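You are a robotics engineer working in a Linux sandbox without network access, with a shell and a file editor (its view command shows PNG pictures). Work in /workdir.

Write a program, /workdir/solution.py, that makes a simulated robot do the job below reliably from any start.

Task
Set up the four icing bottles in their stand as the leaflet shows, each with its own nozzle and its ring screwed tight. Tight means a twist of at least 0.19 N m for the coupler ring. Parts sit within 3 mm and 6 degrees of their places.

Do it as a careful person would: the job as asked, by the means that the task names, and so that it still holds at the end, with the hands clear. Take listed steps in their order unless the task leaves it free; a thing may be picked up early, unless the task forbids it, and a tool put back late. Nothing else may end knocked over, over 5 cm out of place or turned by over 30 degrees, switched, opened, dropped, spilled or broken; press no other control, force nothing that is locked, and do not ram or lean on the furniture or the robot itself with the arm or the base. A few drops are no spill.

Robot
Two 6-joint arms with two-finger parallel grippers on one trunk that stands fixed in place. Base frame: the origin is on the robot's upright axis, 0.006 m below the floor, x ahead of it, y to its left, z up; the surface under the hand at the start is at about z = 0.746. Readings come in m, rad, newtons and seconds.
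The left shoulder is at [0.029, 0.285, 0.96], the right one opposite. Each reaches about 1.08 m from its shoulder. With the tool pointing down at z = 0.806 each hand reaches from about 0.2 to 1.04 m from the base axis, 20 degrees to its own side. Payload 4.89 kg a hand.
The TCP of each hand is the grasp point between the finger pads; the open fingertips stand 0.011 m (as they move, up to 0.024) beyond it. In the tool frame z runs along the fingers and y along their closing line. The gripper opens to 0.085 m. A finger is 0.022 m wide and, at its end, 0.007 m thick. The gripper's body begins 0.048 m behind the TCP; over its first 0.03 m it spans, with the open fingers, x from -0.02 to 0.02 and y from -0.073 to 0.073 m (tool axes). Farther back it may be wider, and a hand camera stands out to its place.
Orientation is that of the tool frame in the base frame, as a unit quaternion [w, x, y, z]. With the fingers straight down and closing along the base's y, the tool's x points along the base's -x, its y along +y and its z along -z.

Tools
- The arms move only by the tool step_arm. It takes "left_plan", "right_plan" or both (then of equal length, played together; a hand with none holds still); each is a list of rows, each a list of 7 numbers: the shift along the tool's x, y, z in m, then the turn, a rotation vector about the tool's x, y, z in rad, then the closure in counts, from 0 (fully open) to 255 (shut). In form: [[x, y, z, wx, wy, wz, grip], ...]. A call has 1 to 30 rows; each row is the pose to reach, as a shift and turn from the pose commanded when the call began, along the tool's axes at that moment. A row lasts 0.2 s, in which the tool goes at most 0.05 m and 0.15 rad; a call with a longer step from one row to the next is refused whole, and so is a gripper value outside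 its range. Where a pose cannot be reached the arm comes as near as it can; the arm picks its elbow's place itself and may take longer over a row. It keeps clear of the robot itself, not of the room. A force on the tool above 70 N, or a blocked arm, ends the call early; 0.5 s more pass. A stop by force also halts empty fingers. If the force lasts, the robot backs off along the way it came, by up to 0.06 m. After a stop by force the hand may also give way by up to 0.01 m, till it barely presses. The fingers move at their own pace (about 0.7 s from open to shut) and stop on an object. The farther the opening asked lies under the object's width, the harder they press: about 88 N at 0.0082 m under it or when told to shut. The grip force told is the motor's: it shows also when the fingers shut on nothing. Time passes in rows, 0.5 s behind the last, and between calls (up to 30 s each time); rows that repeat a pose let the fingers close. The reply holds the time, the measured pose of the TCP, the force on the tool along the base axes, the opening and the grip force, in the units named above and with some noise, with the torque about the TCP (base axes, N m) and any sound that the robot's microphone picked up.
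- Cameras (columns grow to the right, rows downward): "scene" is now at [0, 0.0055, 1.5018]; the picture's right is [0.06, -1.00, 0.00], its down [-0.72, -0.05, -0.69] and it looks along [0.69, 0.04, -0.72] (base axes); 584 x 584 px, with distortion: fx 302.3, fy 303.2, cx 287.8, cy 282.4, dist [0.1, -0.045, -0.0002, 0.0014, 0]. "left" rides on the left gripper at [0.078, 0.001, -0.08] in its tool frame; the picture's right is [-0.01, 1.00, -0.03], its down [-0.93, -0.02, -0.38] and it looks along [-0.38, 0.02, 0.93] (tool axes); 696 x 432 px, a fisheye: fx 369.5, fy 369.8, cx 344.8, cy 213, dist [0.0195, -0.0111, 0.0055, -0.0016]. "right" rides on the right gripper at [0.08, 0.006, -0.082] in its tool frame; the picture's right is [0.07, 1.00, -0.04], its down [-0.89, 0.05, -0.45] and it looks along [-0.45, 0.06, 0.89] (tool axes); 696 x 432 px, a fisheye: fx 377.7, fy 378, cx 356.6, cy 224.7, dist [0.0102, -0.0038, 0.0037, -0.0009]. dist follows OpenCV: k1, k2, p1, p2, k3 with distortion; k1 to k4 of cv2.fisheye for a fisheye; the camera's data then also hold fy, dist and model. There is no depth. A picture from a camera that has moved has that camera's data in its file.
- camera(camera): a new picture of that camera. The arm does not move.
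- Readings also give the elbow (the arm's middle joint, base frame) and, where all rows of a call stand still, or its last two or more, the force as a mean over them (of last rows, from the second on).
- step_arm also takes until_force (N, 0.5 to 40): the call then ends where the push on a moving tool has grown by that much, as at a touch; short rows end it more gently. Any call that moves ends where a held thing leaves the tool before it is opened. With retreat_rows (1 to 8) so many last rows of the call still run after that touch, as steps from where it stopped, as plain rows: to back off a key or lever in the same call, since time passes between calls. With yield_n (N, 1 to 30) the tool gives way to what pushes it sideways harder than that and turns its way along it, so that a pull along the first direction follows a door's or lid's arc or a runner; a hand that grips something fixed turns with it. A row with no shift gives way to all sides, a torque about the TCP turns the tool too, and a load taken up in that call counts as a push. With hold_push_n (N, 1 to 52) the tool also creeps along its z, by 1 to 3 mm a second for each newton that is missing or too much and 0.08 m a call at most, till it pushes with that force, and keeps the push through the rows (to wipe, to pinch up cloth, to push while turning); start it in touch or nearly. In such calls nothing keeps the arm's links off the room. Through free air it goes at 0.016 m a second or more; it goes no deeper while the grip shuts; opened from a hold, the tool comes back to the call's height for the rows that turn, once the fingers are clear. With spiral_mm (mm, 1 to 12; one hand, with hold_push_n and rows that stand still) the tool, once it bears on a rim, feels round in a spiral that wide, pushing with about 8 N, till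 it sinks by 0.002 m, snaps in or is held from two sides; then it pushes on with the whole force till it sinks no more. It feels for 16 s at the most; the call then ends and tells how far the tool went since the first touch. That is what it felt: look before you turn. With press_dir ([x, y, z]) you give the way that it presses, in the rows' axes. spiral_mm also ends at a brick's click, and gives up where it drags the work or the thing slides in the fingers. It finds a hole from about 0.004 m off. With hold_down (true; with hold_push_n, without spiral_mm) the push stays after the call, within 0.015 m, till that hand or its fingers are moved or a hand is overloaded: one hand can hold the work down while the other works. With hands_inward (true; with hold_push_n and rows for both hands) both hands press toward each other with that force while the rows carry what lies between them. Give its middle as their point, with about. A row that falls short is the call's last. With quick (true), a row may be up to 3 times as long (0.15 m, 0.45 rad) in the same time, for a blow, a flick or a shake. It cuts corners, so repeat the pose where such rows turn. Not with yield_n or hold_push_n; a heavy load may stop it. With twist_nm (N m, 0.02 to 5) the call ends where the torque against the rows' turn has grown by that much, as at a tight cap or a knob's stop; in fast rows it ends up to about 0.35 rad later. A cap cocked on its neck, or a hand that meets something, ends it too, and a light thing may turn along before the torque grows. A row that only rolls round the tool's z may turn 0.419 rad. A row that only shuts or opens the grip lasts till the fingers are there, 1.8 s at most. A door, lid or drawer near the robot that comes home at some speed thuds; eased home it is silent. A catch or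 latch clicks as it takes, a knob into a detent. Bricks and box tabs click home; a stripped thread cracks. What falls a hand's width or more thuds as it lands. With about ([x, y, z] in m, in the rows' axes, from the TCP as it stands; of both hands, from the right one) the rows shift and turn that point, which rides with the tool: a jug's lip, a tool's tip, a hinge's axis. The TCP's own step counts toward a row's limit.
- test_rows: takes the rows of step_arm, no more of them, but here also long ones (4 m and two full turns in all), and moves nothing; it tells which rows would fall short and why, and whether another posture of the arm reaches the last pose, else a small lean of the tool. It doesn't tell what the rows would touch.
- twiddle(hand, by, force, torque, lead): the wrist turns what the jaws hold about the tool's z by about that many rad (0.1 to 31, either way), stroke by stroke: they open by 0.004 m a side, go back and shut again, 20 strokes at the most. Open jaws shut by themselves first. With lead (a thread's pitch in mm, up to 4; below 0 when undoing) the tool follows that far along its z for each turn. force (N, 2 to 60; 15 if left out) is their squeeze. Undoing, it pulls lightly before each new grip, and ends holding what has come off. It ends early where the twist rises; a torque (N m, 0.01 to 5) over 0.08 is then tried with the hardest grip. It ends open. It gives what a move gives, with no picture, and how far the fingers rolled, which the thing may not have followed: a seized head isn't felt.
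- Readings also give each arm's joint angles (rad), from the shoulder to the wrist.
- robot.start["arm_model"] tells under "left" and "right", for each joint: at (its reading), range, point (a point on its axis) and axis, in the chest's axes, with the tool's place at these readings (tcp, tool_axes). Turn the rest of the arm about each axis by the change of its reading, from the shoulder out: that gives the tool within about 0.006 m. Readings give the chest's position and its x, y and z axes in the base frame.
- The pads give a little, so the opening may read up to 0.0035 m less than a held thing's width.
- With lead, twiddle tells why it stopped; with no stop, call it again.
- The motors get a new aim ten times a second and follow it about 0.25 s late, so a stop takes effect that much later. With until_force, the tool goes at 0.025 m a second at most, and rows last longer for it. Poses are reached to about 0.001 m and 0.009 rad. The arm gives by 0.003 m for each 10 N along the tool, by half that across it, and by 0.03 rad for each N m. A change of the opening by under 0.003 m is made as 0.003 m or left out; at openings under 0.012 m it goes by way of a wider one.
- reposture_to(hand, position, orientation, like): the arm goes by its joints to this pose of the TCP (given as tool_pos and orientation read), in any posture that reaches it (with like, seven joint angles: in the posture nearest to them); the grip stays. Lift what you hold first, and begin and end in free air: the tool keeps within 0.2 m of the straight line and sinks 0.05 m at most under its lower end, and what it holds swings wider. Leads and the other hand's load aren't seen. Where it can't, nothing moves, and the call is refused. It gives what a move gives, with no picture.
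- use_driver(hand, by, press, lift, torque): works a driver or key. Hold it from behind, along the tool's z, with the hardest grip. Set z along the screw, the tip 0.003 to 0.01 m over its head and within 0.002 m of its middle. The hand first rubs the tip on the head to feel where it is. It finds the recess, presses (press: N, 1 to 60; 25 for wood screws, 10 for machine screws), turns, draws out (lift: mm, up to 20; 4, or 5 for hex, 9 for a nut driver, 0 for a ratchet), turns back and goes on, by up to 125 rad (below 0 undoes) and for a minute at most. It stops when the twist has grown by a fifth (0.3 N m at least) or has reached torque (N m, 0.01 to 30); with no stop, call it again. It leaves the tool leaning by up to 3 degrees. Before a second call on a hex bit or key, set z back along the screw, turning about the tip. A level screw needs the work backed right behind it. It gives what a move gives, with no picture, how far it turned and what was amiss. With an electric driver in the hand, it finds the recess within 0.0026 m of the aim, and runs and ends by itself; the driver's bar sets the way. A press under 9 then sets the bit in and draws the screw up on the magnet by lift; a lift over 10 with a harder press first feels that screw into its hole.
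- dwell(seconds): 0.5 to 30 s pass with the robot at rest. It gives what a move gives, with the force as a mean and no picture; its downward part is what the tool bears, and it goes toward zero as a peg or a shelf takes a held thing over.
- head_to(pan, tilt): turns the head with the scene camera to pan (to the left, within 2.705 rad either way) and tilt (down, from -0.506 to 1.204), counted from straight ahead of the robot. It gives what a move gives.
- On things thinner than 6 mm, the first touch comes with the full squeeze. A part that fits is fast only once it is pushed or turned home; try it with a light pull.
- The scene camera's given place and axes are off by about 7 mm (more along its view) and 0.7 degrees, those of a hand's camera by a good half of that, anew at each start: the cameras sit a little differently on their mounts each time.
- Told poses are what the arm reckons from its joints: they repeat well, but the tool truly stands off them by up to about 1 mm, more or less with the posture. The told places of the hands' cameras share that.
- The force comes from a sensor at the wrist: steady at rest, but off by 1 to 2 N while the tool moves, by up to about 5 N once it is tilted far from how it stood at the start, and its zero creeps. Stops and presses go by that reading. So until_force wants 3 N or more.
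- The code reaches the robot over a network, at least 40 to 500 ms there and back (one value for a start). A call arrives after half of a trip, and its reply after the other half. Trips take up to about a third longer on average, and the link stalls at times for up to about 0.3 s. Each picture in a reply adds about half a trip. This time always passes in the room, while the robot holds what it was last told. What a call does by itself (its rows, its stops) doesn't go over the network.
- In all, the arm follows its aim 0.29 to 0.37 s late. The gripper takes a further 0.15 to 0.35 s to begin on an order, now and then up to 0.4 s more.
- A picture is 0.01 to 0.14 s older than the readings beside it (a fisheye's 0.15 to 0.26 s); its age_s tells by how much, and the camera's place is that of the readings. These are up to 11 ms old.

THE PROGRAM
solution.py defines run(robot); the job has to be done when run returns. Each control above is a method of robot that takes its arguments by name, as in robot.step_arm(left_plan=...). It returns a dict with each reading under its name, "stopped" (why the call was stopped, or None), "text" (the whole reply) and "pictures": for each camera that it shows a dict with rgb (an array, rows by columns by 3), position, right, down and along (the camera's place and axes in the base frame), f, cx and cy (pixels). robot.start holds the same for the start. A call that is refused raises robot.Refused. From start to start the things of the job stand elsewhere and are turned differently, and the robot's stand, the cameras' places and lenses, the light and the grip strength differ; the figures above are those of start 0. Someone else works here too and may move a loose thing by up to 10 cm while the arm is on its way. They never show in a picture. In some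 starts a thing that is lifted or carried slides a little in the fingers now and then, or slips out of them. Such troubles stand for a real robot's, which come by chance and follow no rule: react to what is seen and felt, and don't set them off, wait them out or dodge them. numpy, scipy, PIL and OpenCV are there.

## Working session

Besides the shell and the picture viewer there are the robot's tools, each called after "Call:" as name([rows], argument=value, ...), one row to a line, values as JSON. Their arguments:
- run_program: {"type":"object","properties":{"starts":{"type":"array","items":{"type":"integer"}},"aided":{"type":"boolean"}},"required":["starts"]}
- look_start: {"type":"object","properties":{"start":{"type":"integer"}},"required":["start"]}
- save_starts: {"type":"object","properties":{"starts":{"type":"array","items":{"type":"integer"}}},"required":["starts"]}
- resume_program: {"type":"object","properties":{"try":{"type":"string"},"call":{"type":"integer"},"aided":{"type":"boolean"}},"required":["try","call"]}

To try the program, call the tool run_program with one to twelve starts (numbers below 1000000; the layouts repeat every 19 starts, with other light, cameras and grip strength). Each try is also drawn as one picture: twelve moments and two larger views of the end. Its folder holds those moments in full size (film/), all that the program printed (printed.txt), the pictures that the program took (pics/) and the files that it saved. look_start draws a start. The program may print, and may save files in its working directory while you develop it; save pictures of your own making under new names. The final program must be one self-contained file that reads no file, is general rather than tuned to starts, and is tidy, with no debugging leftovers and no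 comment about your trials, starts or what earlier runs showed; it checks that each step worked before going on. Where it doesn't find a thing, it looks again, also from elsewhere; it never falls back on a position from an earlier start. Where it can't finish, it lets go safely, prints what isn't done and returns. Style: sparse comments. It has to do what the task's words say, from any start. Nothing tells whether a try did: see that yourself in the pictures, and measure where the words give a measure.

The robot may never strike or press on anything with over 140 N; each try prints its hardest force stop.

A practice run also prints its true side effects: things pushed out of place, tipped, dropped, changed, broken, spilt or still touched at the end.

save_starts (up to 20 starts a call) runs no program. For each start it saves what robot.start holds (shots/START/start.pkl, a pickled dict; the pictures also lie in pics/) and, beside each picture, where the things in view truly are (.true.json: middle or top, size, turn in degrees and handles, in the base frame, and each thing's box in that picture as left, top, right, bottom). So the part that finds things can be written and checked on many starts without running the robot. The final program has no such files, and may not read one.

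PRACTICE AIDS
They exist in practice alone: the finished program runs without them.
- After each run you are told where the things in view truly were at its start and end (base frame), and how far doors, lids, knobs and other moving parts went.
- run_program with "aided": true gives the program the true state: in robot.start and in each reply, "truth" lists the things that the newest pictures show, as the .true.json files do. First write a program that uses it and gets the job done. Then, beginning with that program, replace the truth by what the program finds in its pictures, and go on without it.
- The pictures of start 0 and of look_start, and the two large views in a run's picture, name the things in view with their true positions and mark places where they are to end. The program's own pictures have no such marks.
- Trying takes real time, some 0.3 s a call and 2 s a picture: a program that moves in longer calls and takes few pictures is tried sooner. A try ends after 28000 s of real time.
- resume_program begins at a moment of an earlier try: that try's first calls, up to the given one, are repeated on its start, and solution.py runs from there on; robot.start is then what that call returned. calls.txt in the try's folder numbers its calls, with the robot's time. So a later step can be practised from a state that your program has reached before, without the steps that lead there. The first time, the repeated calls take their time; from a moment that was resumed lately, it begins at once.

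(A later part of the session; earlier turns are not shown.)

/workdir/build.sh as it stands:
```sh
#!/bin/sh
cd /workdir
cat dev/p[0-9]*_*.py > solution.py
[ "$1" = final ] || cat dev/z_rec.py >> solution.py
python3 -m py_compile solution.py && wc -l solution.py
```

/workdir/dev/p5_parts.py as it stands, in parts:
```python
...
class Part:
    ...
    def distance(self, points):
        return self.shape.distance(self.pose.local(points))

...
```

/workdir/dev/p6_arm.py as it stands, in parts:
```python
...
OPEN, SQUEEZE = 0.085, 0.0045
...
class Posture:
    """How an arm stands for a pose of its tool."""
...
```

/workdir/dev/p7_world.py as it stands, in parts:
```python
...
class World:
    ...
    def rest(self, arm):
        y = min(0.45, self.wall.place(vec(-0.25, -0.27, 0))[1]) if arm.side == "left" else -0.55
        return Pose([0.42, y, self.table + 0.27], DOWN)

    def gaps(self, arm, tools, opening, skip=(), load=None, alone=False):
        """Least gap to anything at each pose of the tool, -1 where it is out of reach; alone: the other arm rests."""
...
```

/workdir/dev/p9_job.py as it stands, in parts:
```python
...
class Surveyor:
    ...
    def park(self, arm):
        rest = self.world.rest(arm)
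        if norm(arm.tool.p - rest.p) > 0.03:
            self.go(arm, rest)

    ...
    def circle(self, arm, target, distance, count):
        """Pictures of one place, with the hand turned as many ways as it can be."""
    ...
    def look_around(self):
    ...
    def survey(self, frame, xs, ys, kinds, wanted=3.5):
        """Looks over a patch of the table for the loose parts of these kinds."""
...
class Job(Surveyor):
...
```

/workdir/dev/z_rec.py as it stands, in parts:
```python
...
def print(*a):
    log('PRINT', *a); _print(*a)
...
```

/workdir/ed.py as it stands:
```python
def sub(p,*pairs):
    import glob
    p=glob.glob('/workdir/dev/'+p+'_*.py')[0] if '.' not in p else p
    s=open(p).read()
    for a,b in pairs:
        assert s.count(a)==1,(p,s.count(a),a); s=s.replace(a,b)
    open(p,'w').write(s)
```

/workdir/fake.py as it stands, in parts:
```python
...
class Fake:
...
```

```bash
cd /workdir && cat dev/p2_fit.py dev/p3_shapes.py dev/p4_find.py dv.py ed.py
```

```text
# Edge fitting. An outline is (points, tangents, sign, used): the thing lies to the left of the tangent as the
# camera sees it; sign is 1 where it is the brighter side, -1 where it is the darker one, 0 where either may be.

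def outline_pixels(view, points, tangents):
    pixels = view.project(points)
    along = unit(view.project(points + 1e-4 * tangents) - pixels)
    return pixels, np.stack([along[..., 1], -along[..., 0]], -1)


def edge_strength(step, sign):
    return np.where(sign == 0, norm(step) / np.sqrt(3), sign * step.mean(-1))


def find_edges(view, pixels, normals, sign, reach):
    """Offset of the best edge along each normal, and its strength."""
    offsets = np.arange(-reach - 1.5, reach + 1.6, 0.5)
    line = pixels[:, None] + offsets[:, None] * normals[:, None]
    side = 1.2 * np.stack([-normals[:, 1], normals[:, 0]], -1)[:, None]
    profile = (view.sample(line) + view.sample(line + side) + view.sample(line - side)) / 3
    strength = edge_strength(profile[:, 4:] - profile[:, :-4], sign[:, None])
    inner = strength[:, 1:-1]
    peak = (inner >= strength[:, :-2]) & (inner > strength[:, 2:]) & (inner > 0)
    merit = np.where(peak, np.sqrt(np.maximum(inner, 0)) * np.exp(-0.5 * (offsets[3:-3] / reach) ** 2), 0)
    best, i = merit.argmax(1), np.arange(len(pixels))
    a, b, c = (strength[i, best + k] for k in range(3))
    shift = np.clip(0.5 * (a - c) / np.minimum(a - 2 * b + c, -1e-6), -0.5, 0.5)
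    return offsets[3:-3][best] + 0.5 * shift, np.where(merit[i, best] > 0, b, 0)


def fit_edges(outlines, start, sigma, reaches, faint=8.0, centre=None):
    """Adjusts parameters till outlines(x), a list of (view, outline), lies on edges; also gives each view's support."""
    x, sigma = np.array(start, float), np.asarray(sigma, float)
    centre = x.copy() if centre is None else centre
    for reach in reaches:
        seen, normals, offsets, weights = [], [], [], []
        for view, (points, tangents, sign, used) in outlines(x):
            pixels, normal = outline_pixels(view, points, tangents)
            offset, strength = find_edges(view, pixels, normal, sign, reach)
            ok = used & view.shows(pixels)
            seen.append((pixels, ok, offset, strength))
            normals.append(normal)
            offsets.append(offset)
            weights.append(ok * np.clip(strength / faint - 0.25, 0, 1) ** 2)
        normals, offsets, weights = map(np.concatenate, (normals, offsets, weights))
        here = np.concatenate([s[0] for s in seen])
        J = np.empty((len(here), len(x)))
        for k, step in enumerate(np.diag(sigma * 1e-2)):
            moved = np.concatenate([view.project(o[0]) for view, o in outlines(x + step)])
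            J[:, k] = ((moved - here) * normals).sum(1) * 100
        delta, width = np.zeros(len(x)), max(0.7, 0.4 * reach)
        for _ in range(6):
            w = weights / (1 + ((offsets - J @ delta) / width) ** 2) ** 2
            delta = np.linalg.solve((J.T * w) @ J + np.eye(len(x)), (J.T * w) @ offsets + (centre - x) / sigma)
        x = x + delta * sigma
    support = [(((np.abs(offset) < 1.2) & (strength > faint / 2) & ok).sum(), ok.sum()) for _, ok, offset, strength in seen]
    outlines(x)
    return x, np.array(support)


def polygon_outline(corners, spacing, inset):
    points, tangents = [], []
    for a, b in zip(corners, np.roll(corners, -1, 0)):
        length = norm(b - a)
        s = np.linspace(inset, length - inset, int(length / spacing) + 1)
        points.append(a + s[:, None] * unit(b - a))
        tangents.append(np.tile(unit(b - a), (len(s), 1)))
    return np.vstack(points), np.vstack(tangents)


def rectangle(x, y, half_x, half_y):
    return vec(x, y, 0) + vec([-1, -1, 0], [1, -1, 0], [1, 1, 0], [-1, 1, 0]) * vec(half_x, half_y, 0)


# The things of the job. The leaflet gives the order of the steps and each bottle's pocket and nozzle.

COLOURS = ("blue", "green", "pink", "yellow")
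NOZZLES = ("silver", "gold", "black", "red")
LABEL_RGB = vec([70, 125, 210], [100, 175, 95], [240, 140, 195], [240, 225, 100])
TINTS = dict(blue=(0.32, 0.49, 0.66), green=(0.37, 0.54, 0.32), pink=(0.74, 0.42, 0.54), yellow=(0.76, 0.66, 0.27),
             silver=(0.44, 0.46, 0.48), gold=(0.5, 0.43, 0.19), black=(0.12, 0.125, 0.145), red=(0.6, 0.19, 0.19),
             white=(0.53, 0.54, 0.56))
TABLE_GUESS, TABLE_WIDTH = 0.742, 1.2
STAND_HEIGHT, POCKET_FLOOR, POCKET_HALF, POCKET_Y = 0.04, 0.012, 0.02175, 0.013
POCKET_PITCH = 0.07
POCKET_X = POCKET_PITCH * (np.arange(4) - 1.5)
PAN_FLOOR, PAN_RIM, PEG_TOP = 0.004, 0.014, 0.023
PAN_HALF, MAT_HALF, MAT_AT = vec(0.115, 0.16), vec(0.08, 0.12), vec(-0.02, -0.025)
PEGS = vec(*itertools.product((-0.06, 0.02), (0.06, 0, -0.06, -0.115)))
BOTTLE_HALF, BOTTLE_CORNER, BODY_TOP, NECK_TOP, BOTTLE_TOP = 0.021, 0.0095, 0.078, 0.11, 0.12
RING_START, RING_HOME, THREAD_PITCH = 0.107, 0.098, 3.0
TWIST = 0.27  # N m, a safe margin over the 0.19 that counts as tight
TEMPLATE_STEP = 6


def box_distance(points, centre, half):
    q = np.abs(points - centre) - half
    return norm(np.maximum(q, 0)) + np.minimum(q.max(-1), 0)


def prism_distance(sideways, z, low, high):
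    upward = np.maximum(low - z, z - high)
    return np.hypot(np.maximum(sideways, 0), np.maximum(upward, 0)) + np.minimum(np.maximum(sideways, upward), 0)


class Lathe:
    """A solid of revolution, given as (height, radius) from its base up; marks are (height, radius, sign) circles."""

    def __init__(self, profile, marks=(), sign=0, count=40):
        self.z, self.r = np.array(profile, float).T / 1000
        self.marks = [(z / 1000, r / 1000, s) for z, r, s in marks]
        self.sign, self.count = sign, count
        self.height, self.radius = self.z[-1], self.r.max()

    def radius_at(self, z):
        return np.interp(z, self.z + 1e-7 * np.arange(len(self.z)), self.r, left=-1, right=-1)

    def hides(self, points, eye, margin=0.0):
        """Which points, in the solid's own axes, it covers from the eye."""
        along = unit(eye - points)[:, None] * np.linspace(0.001, 1.2 * self.height + self.radius, 24)[:, None]
        q = points[:, None] + along
        return (np.hypot(q[..., 0], q[..., 1]) < self.radius_at(q[..., 2]) + margin).any(1)

    def distance(self, points):
        q = np.stack([np.hypot(points[:, 0], points[:, 1]), points[:, 2]], 1)
        corners = np.c_[np.r_[0, self.r, 0], np.r_[self.z[0], self.z, self.z[-1]]]
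        sides, offsets = np.diff(corners, axis=0), q[:, None] - corners[:-1]
        along = np.clip((offsets * sides).sum(-1) / (sides ** 2).sum(-1), 0, 1)
        return norm(offsets - along[..., None] * sides).min(1) * np.where(q[:, 0] < self.radius_at(q[:, 1]), -1, 1)

    @cached_property
    def surface(self):
        return vec(*[r * level(a) + z * UP for z, r in zip(self.z, self.r) for a in np.radians(np.arange(0, 360, 30))])

    @cached_property
    def templates(self):
        """Outline points and normals as complex numbers, for each angle between the axis and the line of sight."""
        spots, normals = [], []
        for angle in np.radians(np.clip(np.arange(0, 181, TEMPLATE_STEP), 1, 179)):
            toward, up = vec(np.sin(angle), 0, np.cos(angle)), vec(-np.cos(angle), 0, np.sin(angle))
            points, tangents, _, used = self.outline(Pose(-self.height / 2 * UP, np.eye(3)), 0.3 * toward)
            pick = np.flatnonzero(used)[np.linspace(0, used.sum() - 1, 32).round().astype(int)]
            flat = up + 1j * np.cross(up, toward)
            spots.append(points[pick] @ flat / (1 - points[pick] @ toward / 0.3))
            normals.append(1j * (tangents[pick] @ flat))
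        return np.array(spots, np.complex64), np.array(normals)

    def outline(self, pose, eye):
        base, axis = pose.p, pose.axis
        toward = eye - base
        x = unit(toward - axis * (toward @ axis) + 1e-7 * frame_along(axis)[:, 0])
        frame = np.stack([x, np.cross(axis, x), axis], 1)
        e = toward @ frame
        z, r = np.r_[self.z[0], self.z, self.z[-1]], np.r_[0, self.r, 0]
        dz, dr = np.diff(z), np.diff(r)

        def facing(i, cos):
            return dz[i] * (e[0] * cos - r[i]) - dr[i] * (e[2] - z[i]) > 0

        def circle(height, radius):
            a = np.linspace(0, 2 * np.pi, self.count if radius > 0.0085 else self.count // 2, endpoint=False)
            return (np.stack([radius * np.cos(a), radius * np.sin(a), 0 * a + height], 1),
                    np.stack([-np.sin(a), np.cos(a), 0 * a], 1), np.cos(a))

        parts = []
        for i in range(1, len(z) - 1):
            if dr[i - 1] * dz[i] - dz[i - 1] * dr[i] > 0.3 * np.hypot(dz[i], dr[i]) * np.hypot(dz[i - 1], dr[i - 1]):
                points, tangents, cos = circle(z[i], r[i])
                below, above = facing(i - 1, cos), facing(i, cos)
                parts.append((points, tangents * np.where(above, 1, -1)[:, None], self.sign, below != above))
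            if dz[i] > 0.003 and i < len(z) - 2:
                cos = (r[i] + dr[i] / dz[i] * (e[2] - z[i])) / e[0]
                s = np.linspace(0, 1, 4 if dz[i] < 0.008 else 7 if dz[i] < 0.02 else 15)[:-1]
                s = s + 0.5 / len(s)
                for side in (1, -1):
                    c = np.clip(cos, -1, 1)
                    radial = vec(c, side * np.sqrt(1 - c * c), 0)
                    points = np.outer(r[i] + s * dr[i], radial) + np.outer(z[i] + s * dz[i], UP)
                    tangent = side * unit(dr[i] * radial + dz[i] * UP)
                    parts.append((points, np.tile(tangent, (len(s), 1)), self.sign, np.full(len(s), abs(cos) < 0.98)))
        for height, radius, sign in self.marks:
            points, tangents, _ = circle(height, radius)
            up = 1 if height > self.z[0] else -1
            parts.append((points, up * tangents, sign, np.full(len(points), up * (e[2] - height) > 0.2 * e[0])))
        points, tangents, used = (np.concatenate([p[k] for p in parts]) for k in (0, 1, 3))
        signs = np.concatenate([np.full(len(p[0]), p[2]) for p in parts])
        used[used] = ~self.hides(points[used], e, -3e-4)
        return base + points @ frame.T, tangents @ frame.T, signs, used


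class SquareBottle:
    """A body with rounded corners under a turned neck."""
    height, radius = BOTTLE_TOP, BOTTLE_HALF
    corners = rectangle(0, 0, BOTTLE_HALF - BOTTLE_CORNER, BOTTLE_HALF - BOTTLE_CORNER)
    surface = np.vstack([rectangle(0, 0, half, half) + z * UP
                         for z, half in [(z, BOTTLE_HALF) for z in np.linspace(0, BODY_TOP, 6)] + [(NECK_TOP, 0.01)]])

    @property
    def templates(self):
        return ANY_BOTTLE.templates

    def distance(self, points):
        sideways = box_distance(points[:, :2], 0, BOTTLE_HALF - BOTTLE_CORNER) - BOTTLE_CORNER
        return np.minimum(prism_distance(sideways, points[:, 2], 0, BODY_TOP + 0.006), NECK.distance(points))

    def hides(self, points, eye, margin=0.0):
        along = unit(eye - points)[:, None] * np.linspace(0.002, 0.2, 50)[:, None]
        return (self.distance((points[:, None] + along).reshape(-1, 3)).reshape(len(points), -1) < margin).any(1)

    def outline(self, pose, eye):
        e, parts = pose.local(eye), []
        for z, side in ((0.002, -1), (BODY_TOP, 1)):
            points, tangents = polygon_outline(rectangle(0, 0, BOTTLE_HALF, BOTTLE_HALF) + z * UP, 0.004, 0.0085)
            outward = np.cross(tangents, UP)
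            wall, end = (((e - points) * n).sum(1) > 0 for n in (outward, outward + side * 0.8 * UP))
            parts.append((points, tangents * np.where(end, side, -side)[:, None], wall != end))
        toward = e - self.corners
        for side in (1, -1):
            grazing = heading(toward.T) + side * np.arccos(np.minimum(BOTTLE_CORNER / norm(toward[:, :2]), 1))
            k = (side * wrap(grazing - heading(e))).argmin()
            points = self.corners[k] + BOTTLE_CORNER * level(grazing[k]) + np.outer(np.linspace(0.008, 0.072, 14), UP)
            parts.append((points, np.tile(side * UP, (14, 1)), np.full(14, np.abs(e[:2]).max() > 0.03)))
        points, tangents, used = (np.concatenate([part[k] for part in parts]) for k in range(3))
        body = pose.place(points), tangents @ pose.R.T, np.zeros(len(points)), used & ~NECK.hides(points, e, 0.001)
        return tuple(np.concatenate(pair) for pair in zip(body, NECK.outline(pose, eye)))


NECK = Lathe([(90, 16.5), (95, 16.5), (95, 13.3), (110, 13.3), (110, 9.6), (116, 9.3), (120, 7.2)], [(120, 5.4, 0)])
BOTTLE = SquareBottle()
ANY_BOTTLE = Lathe([(2, 23), (78, 23), (90, 16.5), (95, 16.5), (95, 13.3), (110, 13.3), (120, 7.2)], [(120, 5.4, 0)])
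RING = Lathe([(0, 18), (15, 18), (16, 17.2)], [(16, 11.8, -1), (0, 14, -1)])
CONES = {name: Lathe([(0, 13.1), (1.5, 13.1), (1.5, 11.6), (12, 10.95), (height, tip)], [(0, 10.2, -1)])
         for name, height, tip in zip(NOZZLES, (42, 39.6, 43.6, 36), (1.7, 5.3, 4.4, 6.1))}
ANY_CONE = Lathe([(0, 13.1), (1.5, 13.1), (1.5, 11.6), (12, 10.95), (40, 4)])


def flat_outline(pose, polygons):
    """Outline of polygons, given as (corners, spacing, inset, sign), that lie in a pose's plane."""
    parts = [polygon_outline(*polygon[:3]) for polygon in polygons]
    points, tangents = (np.vstack([part[k] for part in parts]) for k in (0, 1))
    signs = np.concatenate([np.full(len(part[0]), polygon[3]) for part, polygon in zip(parts, polygons)])
    return pose.place(points), tangents @ pose.R.T, signs, np.ones(len(points), bool)


def stand_outline(pose):
    return flat_outline(pose, [(rectangle(0, 0, 0.1502, 0.0502), 0.008, 0.005, 1)]
                        + [(rectangle(x, POCKET_Y, POCKET_HALF, POCKET_HALF)[::-1], 0.006, 0.004, 1) for x in POCKET_X])


def mat_outline(pose):
    return flat_outline(pose, [(rectangle(*MAT_AT, *MAT_HALF), 0.006, 0.004, 0)])


# Finding the large things in a picture

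GRID = 0.004


def match_pattern(views, images, z, area, half, paint, yaws, noise):
    """Where the level pattern paint(x, y) at height z correlates best with the views' images, and how well."""
    def cells(reach):
        return np.meshgrid(*(GRID * np.arange(-round(r / GRID), round(r / GRID) + 1) for r in reach), indexing="ij")

    pattern = cv2.GaussianBlur(paint(*cells(half)).astype(np.float32), (0, 0), 0.7)
    middle, reach = np.mean(area, 1), np.ptp(area, axis=1) / 2
    x, y = cells([norm(reach) + max(half)] * 2)
    top, seen = 0, 0
    for view, image in zip(views, images):
        pixels = view.project(np.stack([x + middle[0], y + middle[1], np.full_like(x, z)], -1))
        shown = view.shows(pixels)[..., None].astype(np.float32)
        top, seen = top + shown * np.atleast_3d(view.sample(pixels, image)), seen + shown
    if not np.any(seen):
        return -1, None
    top = np.where(seen > 0, top / np.maximum(seen, 1), np.median((top / np.maximum(seen, 1))[seen[..., 0] > 0], axis=0))
    grain = np.random.default_rng(0).normal(0, noise, top.shape).astype(np.float32)
    inner = tuple(slice(n // 2, -(n // 2)) for n in pattern.shape[:2])
    spots, best = np.stack([x[inner], y[inner]], -1), (-1, None)
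    for yaw in yaws:
        warp = cv2.getRotationMatrix2D(((len(x) - 1) / 2,) * 2, -np.degrees(yaw), 1)
        scores = cv2.matchTemplate(np.atleast_3d(cv2.warpAffine(top, warp, x.shape, borderMode=cv2.BORDER_REPLICATE))
                                   + grain, pattern, cv2.TM_CCOEFF_NORMED)
        places = spots @ yawed(yaw)[:2, :2].T
        scores[np.any(np.abs(places) > reach, -1)] = -1
        at = np.unravel_index(scores.argmax(), scores.shape)
        if scores[at] > best[0]:
            best = scores[at], Pose([*(middle + places[at]), z], yawed(yaw))
    return best


def within(x, y, centre, half):
    return (np.abs(x - centre[0]) < half[0]) & (np.abs(y - centre[1]) < half[1])


def around(pose, reach):
    return pose.p[:2, None] + vec(-reach, reach)


def spot_stand(views, table, area=((0.3, 0.95), (-0.4, 0.45))):
    def paint(x, y):
        out = np.where(within(x, y, (0, 0), (0.15, 0.05)), 225.0, 160.0)[..., None] * np.ones(3)
        for at, rgb in zip(POCKET_X, LABEL_RGB):
            out[within(x, y, (at, POCKET_Y), (POCKET_HALF, POCKET_HALF))] = 125
            out[within(x, y, (at, -0.0335), (0.025, 0.008))] = rgb * 0.85
        return out

    score, pose = match_pattern(views, [view.image for view in views], table + STAND_HEIGHT, area, (0.175, 0.075),
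                                paint, np.radians(np.arange(0, 360, 4)), 4)
    return pose if score > 0.35 else None


def spot_pan(views, table, area=((0.4, 1.0), (-0.6, 0.2))):
    def paint(x, y):
        return np.where(within(x, y, MAT_AT, MAT_HALF), 1.0, np.where(within(x, y, (0, 0), PAN_HALF), -0.6, 0.0))

    def blueness(view):
        image = np.log((view.image[..., 2] + 8) / (view.image[..., 0] + 8))
        ground = view.project(grid((0.4, 0.85), (-0.45, 0.45), 0.025) + table * UP)
        return np.clip(image - np.median(np.r_[view.sample(ground, image)[view.shows(ground)], 0]), -0.2, 0.3).astype(np.float32)

    score, pose = match_pattern(views, [blueness(view) for view in views], table + PAN_RIM, area, PAN_HALF + 0.02,
                                paint, np.radians(np.arange(0, 360, 4)), 0.03)
    return pose if score > 0.45 else None


def spot_leaflet(views, table):
    """The middle of the leaflet's lower edge; x points away from its face."""
    def paint(x, y):
        return ((x > 0) & (np.abs(y) < 0.21 + 0.08 * x)) * 1.0

    score, pose = match_pattern(views, [np.log(view.image.min(-1) + 8) for view in views], table, [(0.7, 1.15), (-0.4, 0.4)],
                                (0.04, 0.26), paint, np.radians(np.arange(-24, 25, 2)), 0.06)
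    return pose if score > 0.5 else None


def spot_wall(views, table):
    """The table's left edge, with y pointing into the lighter wall; beyond its right edge all is browner."""
    yaws, offsets = np.radians(np.arange(-20, 21)), np.arange(0.4, 0.98, 0.004)
    lines = [Pose([0.7, offset, table], yawed(yaw)) for yaw in yaws for offset in offsets]

    def evidence(across, weights):
        sides = [grid((-0.35, 0.3), (across + side,) * 2, 0.016) for side in (0.01, -0.01)]
        points, total, seen = np.array([[line.place(side) for line in lines] for side in sides]), 0, 0
        for view in views:
            pixels = view.project(points)
            shown = view.shows(pixels).all(0)
            total += shown * np.tanh(np.subtract(*view.sample(pixels, np.log(view.image + 8))) @ weights)
            seen += shown
        return (total / np.maximum(seen, 1)).mean(1).reshape(len(yaws), -1)

    left, right = evidence(0, (3, 3, 1)), evidence(-TABLE_WIDTH, (-6, 0, 6))
    score = left + 0.2 * right + cv2.dilate(right, np.ones((5, 15)))
    return lines[score.argmax()] if score.max() > 0.5 else None
import pickle,glob
for f in sorted(glob.glob('/workdir/dev/p[0-9]*_*.py')): exec(open(f).read())
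def draw(view,outs,z=2,crop=None,col=(255,0,0)):
    im=cv2.resize(view.rgb,None,fx=z,fy=z,interpolation=cv2.INTER_CUBIC)
    for o in outs:
        P=o[0][o[3]] if isinstance(o,tuple) else o
        for u in view.project(P):
            cv2.circle(im,tuple(np.round(((u+.5)*z-.5)*4).astype(int).tolist()),3,col,-1,cv2.LINE_AA,2)
    if crop is not None:
        c,s=crop; u=((view.project(np.array(c))+.5)*z).astype(int); s=s*z
        im=cv2.copyMakeBorder(im,s,s,s,s,cv2.BORDER_CONSTANT); u=np.clip(u,0,view.size.astype(int)*z-1); im=im[u[1]:u[1]+2*s,u[0]:u[0]+2*s]
    return im[::-1,::-1] if view.fisheye else im
def sheet(ims,n,name='v/a.png'):
    ims=list(ims)
    while len(ims)%n: ims.append(ims[0]*0)
    cv2.imwrite(name,np.vstack([np.hstack(ims[i:i+n]) for i in range(0,len(ims),n)])[...,::-1])
np.set_printoptions(precision=4,suppress=True,linewidth=170)
import json
log=print
log_text=lambda r:None
def truth_of(s):
    th={}
    for c in ['scene','left','right']:
        for t in json.load(open(f'/workdir/shots/{s}/pics/000_{c}.true.json'))['things']: th[(t['name'],tuple(t['centre']))]=t
    return list(th.values())
def load_rec(d):
    if isinstance(d,int): d=sorted(glob.glob(f'/workdir/runs/*_start{d}'))[-1]
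    R=pickle.load(open(d+'/rec.pkl','rb')); R['dir']=d
    for f in sorted(glob.glob(d+'/log??.pkl')): R['log']+=pickle.load(open(f,'rb'))
    return R
def rec_view(R,i,mount=None):
    name,kw,q,tag=R['log'][i]; c=kw['camera']; p=dict(q['pictures'][c]); p['rgb']=cv2.imdecode(p['rgb'],-1)
    class Rb: start=R['start']
    link=Link(Rb)
    for n2,k2,q2,t2 in R['log'][:i]: link.state.update({k:v for k,v in q2.items() if k!='pictures'})
    if c=='scene': return View(p,R['kept'].get('scene_mount',np.zeros(6)))
    link.call=lambda *a,**k: dict(pictures={c:p})
    st=link.state; link.state=dict(R['start']); arm=Arm(link,c); link.state=st
    arm.mount=R['kept']['mounts'][c].copy() if mount is None else mount
    v=arm.picture(); v.truth=q.get('truth'); return v
def rec_views(R,tag,mount=None): return [rec_view(R,i,mount) for i,l in enumerate(R['log']) if l[0]=='camera' and l[3]==tag]
def rec_truth(R):
    th={}
    for l in R['log']:
        for t in l[2].get('truth',[]) or []: th[(t['name'],tuple(np.round(t['centre'],2)) if 'ring' in t['name'] else 0)]=t
    return list(th.values())
def white_of(views,stand):
    pts=stand.place(grid((-.14,.14),(-.017,-.017),.02))
    return np.median(np.vstack([v.sample(v.project(pts))[v.shows(v.project(pts))] for v in views]),0)
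DATA=[2,4,38,39,41]+list(range(43,57))
def data(s): return load_rec(sorted(glob.glob(f'/workdir/runs/0[01][089]_start{s}'))[0])
_RECS={}
def cases_of(*dirs):
    out=[]
    for d in dirs:
        _RECS[d]=load_rec(d)
        for c in pickle.load(open(d+'/cases.pkl','rb')):
            c['name']=c['shape']; c['shape']=eval(c['shape']); c['guess']=Pose(*c['guess']); c['fit']=Pose(*c['fit']); out.append(c)
    return out
def case_view(c): return rec_view(_RECS[c['dir']],c['call']-1)
def case_truth(c):
    key='bottle' if c['name'][:4] in ('BOTT','NECK') else 'ring' if c['name']=='RING' else 'nozzle'
    h={'NECK':.06,'CAPP':(c['shape'].height+.11)/2}.get(c['name'][:4],c['shape'].height/2)
    t=min([t for t in c['truth'] if t['name'].endswith(key)],key=lambda t:norm(c['guess'].place(h*UP)-t['centre']))
    return t,h
def sub(p,*pairs):
    import glob
    p=glob.glob('/workdir/dev/'+p+'_*.py')[0] if '.' not in p else p
    s=open(p).read()
    for a,b in pairs:
        assert s.count(a)==1,(p,s.count(a),a); s=s.replace(a,b)
    open(p,'w').write(s)
```

```bash
cd /workdir && ls runs | tail -30 | tr '\n' ' '; ls shots | tr '\n' ' '; cat > t13.py <<'E'
from fake import *
import dv
dv.log=lambda *a:None
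n=int(sys.argv[1])
f=Fake(pickle.load(open(f'shots/{n}/start.pkl','rb'))); j=Job(f); w=j.world
j.look_around()
for arm in j.arms:
    for tool in (arm.tool,w.rest(arm)):
        p=Posture(arm,tool)
        print(arm.side,tool.p,p.possible,w.gaps(arm,[tool],OPEN))
        print((w.distance(p.balls[:,:3])-p.balls[:,3]-.01).round(3))
    print(arm.base)
    print(p.balls)
E
python3 t13.py 0
```

```text
011_start0 011_start13 011_start2 011_start3 012_start13 013_start102 013_start104 013_start105 013_start106 013_start107 013_start109 013_start110 013_start112 013_start113 013_start96 013_start98 013_start99 014_start98 017_start100 017_start102 017_start106 017_start109 017_start113 017_start51 017_start56 017_start77 017_start87 017_start96 017_start98 017_start99 0 1 10 109 11 12 13 14 15 16 17 18 19 2 20 21 22 23 24 25 26 27 28 29 3 30 31 32 33 34 35 36 37 4 5 57 58 59 6 60 61 62 63 64 65 66 67 68 69 7 70 71 72 73 74 75 76 77 78 79 8 80 81 82 83 84 85 86 87 88 89 9 90 91 92 93 94 95 left [0.5984 0.1593 1.089 ] True [-0.0121]
[ 0.353  0.337  0.329  0.26   0.207  0.187  0.177  0.167  0.152  0.136  0.121  0.096  0.071  0.2    0.194  0.189  0.154  0.071 -0.012]
left [0.42   0.3413 1.012 ] True [-0.0121]
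[ 0.177  0.176  0.179  0.104  0.05   0.03   0.04   0.051  0.057  0.062  0.068  0.064  0.059  0.192  0.19   0.187  0.149  0.069 -0.012]
[0.0601 0.42   0.9599]
[[ 0.3805  0.335   1.254   0.05  ]
 [ 0.341   0.3288  1.254   0.055 ]
 [ 0.3114  0.3241  1.254   0.055 ]
 [ 0.3104  0.3938  1.254   0.06  ]
 [ 0.3034  0.4383  1.254   0.07  ]
 [ 0.3003  0.458   1.254   0.07  ]
 [ 0.2472  0.4496  1.2696  0.065 ]
 [ 0.1941  0.4412  1.2853  0.06  ]
 [ 0.141   0.4328  1.3009  0.06  ]
 [ 0.0878  0.4244  1.3166  0.06  ]
 [ 0.0347  0.416   1.3322  0.06  ]
 [-0.0184  0.4076  1.3478  0.07  ]
 [-0.0715  0.3992  1.3635  0.08  ]
 [-0.0505  0.2668  1.3635  0.08  ]
 [-0.0242  0.271   1.2828  0.08  ]
 [ 0.0021  0.2752  1.202   0.08  ]
 [ 0.0284  0.2793  1.1213  0.08  ]
 [ 0.0547  0.2835  1.0406  0.08  ]
 [ 0.081   0.2876  0.9599  0.08  ]]
right [ 0.606  -0.2646  1.1032] True [-0.0121]
[ 0.403  0.398  0.398  0.393  0.383  0.383  0.393  0.403  0.408  0.413  0.418  0.413  0.409  0.409  0.324  0.24   0.156  0.072 -0.012]
right [ 0.42  -0.55   1.012] True [-0.0121]
[ 0.312  0.307  0.307  0.302  0.292  0.292  0.313  0.335  0.351  0.368  0.384  0.39   0.397  0.397  0.315  0.233  0.151  0.07  -0.012]
[ 0.0601 -0.42    0.9599]
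[[ 0.3895 -0.5241  1.254   0.05  ]
 [ 0.359  -0.4982  1.254   0.055 ]
 [ 0.3362 -0.4788  1.254   0.055 ]
 [ 0.2991 -0.5378  1.254   0.06  ]
 [ 0.27   -0.5721  1.254   0.07  ]
 [ 0.257  -0.5874  1.254   0.07  ]
 [ 0.2162 -0.5527  1.2704  0.065 ]
 [ 0.1754 -0.518   1.2868  0.06  ]
 [ 0.1346 -0.4833  1.3031  0.06  ]
 [ 0.0938 -0.4486  1.3195  0.06  ]
 [ 0.053  -0.414   1.3359  0.06  ]
 [ 0.0122 -0.3793  1.3523  0.07  ]
 [-0.0286 -0.3446  1.3686  0.08  ]
 [ 0.0582 -0.2425  1.3686  0.08  ]
 [ 0.0759 -0.2576  1.2869  0.08  ]
 [ 0.0936 -0.2727  1.2051  0.08  ]
 [ 0.1114 -0.2877  1.1234  0.08  ]
 [ 0.1291 -0.3028  1.0416  0.08  ]
 [ 0.1469 -0.3179  0.9599  0.08  ]]
```

```bash
cd /workdir && python3 - <<'E'
from ed import sub
sub('p7',("d = points[:, 2] - self.table - self.unknown_below\n","d = points[:, 2] - self.table - self.unknown_below * (points[:, 0] > 0.25)\n"))
E
cat > t13.py <<'E'
# motion planning of get_bearings with the kinematic stand-in
from fake import *
import dv
dv.log=lambda *a:None
for n in map(int,sys.argv[1:]):
    t0=time.time()
    f=Fake(pickle.load(open(f'shots/{n}/start.pkl','rb'))); j=Job(f); w=j.world
    out=[]
    try:
        j.look_around()
        for arm in j.arms: j.park(arm)
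        tour=j.tour
        def t(arm,tools):
            v=tour(arm,tools); out.append(f'{arm.side[0]}{len(v)}/{len(tools)}'); return []
        j.tour=t
        j.circle(j.right,w.stand.p,.26,5)
        j.survey(w.pan, (-0.17, 0.13), (-0.23, 0.16), (Ring, Nozzle), 4)
        j.circle(j.left,w.stand.p,.26,5)
        j.survey(w.wall, (-0.39, 0.21), (-0.49, -0.07), (Bottle,), 3)
    except Stuck as e: out.append(str(e))
    print(n,*out,'%.0fs cpu %.0f'%(f.rows*.2,time.time()-t0),flush=True)
E
(python3 t13.py $(seq 57 2 75) > v/a.txt &  python3 t13.py $(seq 58 2 75) > v/b.txt; wait); cat v/a.txt v/b.txt
```

```text
57 r5/5 r9/9 l5/5 l8/8 122s cpu 3
59 r5/5 r8/8 l5/5 l7/8 114s cpu 3
61 r5/5 r7/7 l5/5 l9/9 107s cpu 3
63 r5/5 r8/8 l5/5 l8/8 127s cpu 3
65 r5/5 r8/8 l5/5 l7/7 118s cpu 3
67 r5/5 r8/8 l5/5 l8/8 102s cpu 3
69 r5/5 r9/9 l5/5 l9/9 120s cpu 3
71 r5/5 r8/8 l5/5 l8/8 116s cpu 3
73 r5/5 r8/8 l5/5 l9/9 119s cpu 3
75 r5/5 r8/8 l5/5 l8/8 112s cpu 3
58 r5/5 r9/9 l5/5 l8/8 108s cpu 3
60 r5/5 r8/8 l5/5 l8/8 122s cpu 3
62 r5/5 r8/8 l5/5 l8/8 123s cpu 3
64 r5/5 r8/8 l5/5 l7/7 107s cpu 3
66 r5/5 r8/8 l5/5 l8/8 115s cpu 3
68 r5/5 r8/8 l5/5 l8/8 112s cpu 3
70 r5/5 r8/8 l5/5 l8/8 111s cpu 3
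72 r5/5 r8/8 l5/5 l8/8 108s cpu 3
74 r5/5 r8/8 l5/5 l8/8 110s cpu 3
```

```bash
cd /workdir && ./build.sh
```

```text
1894 solution.py
```

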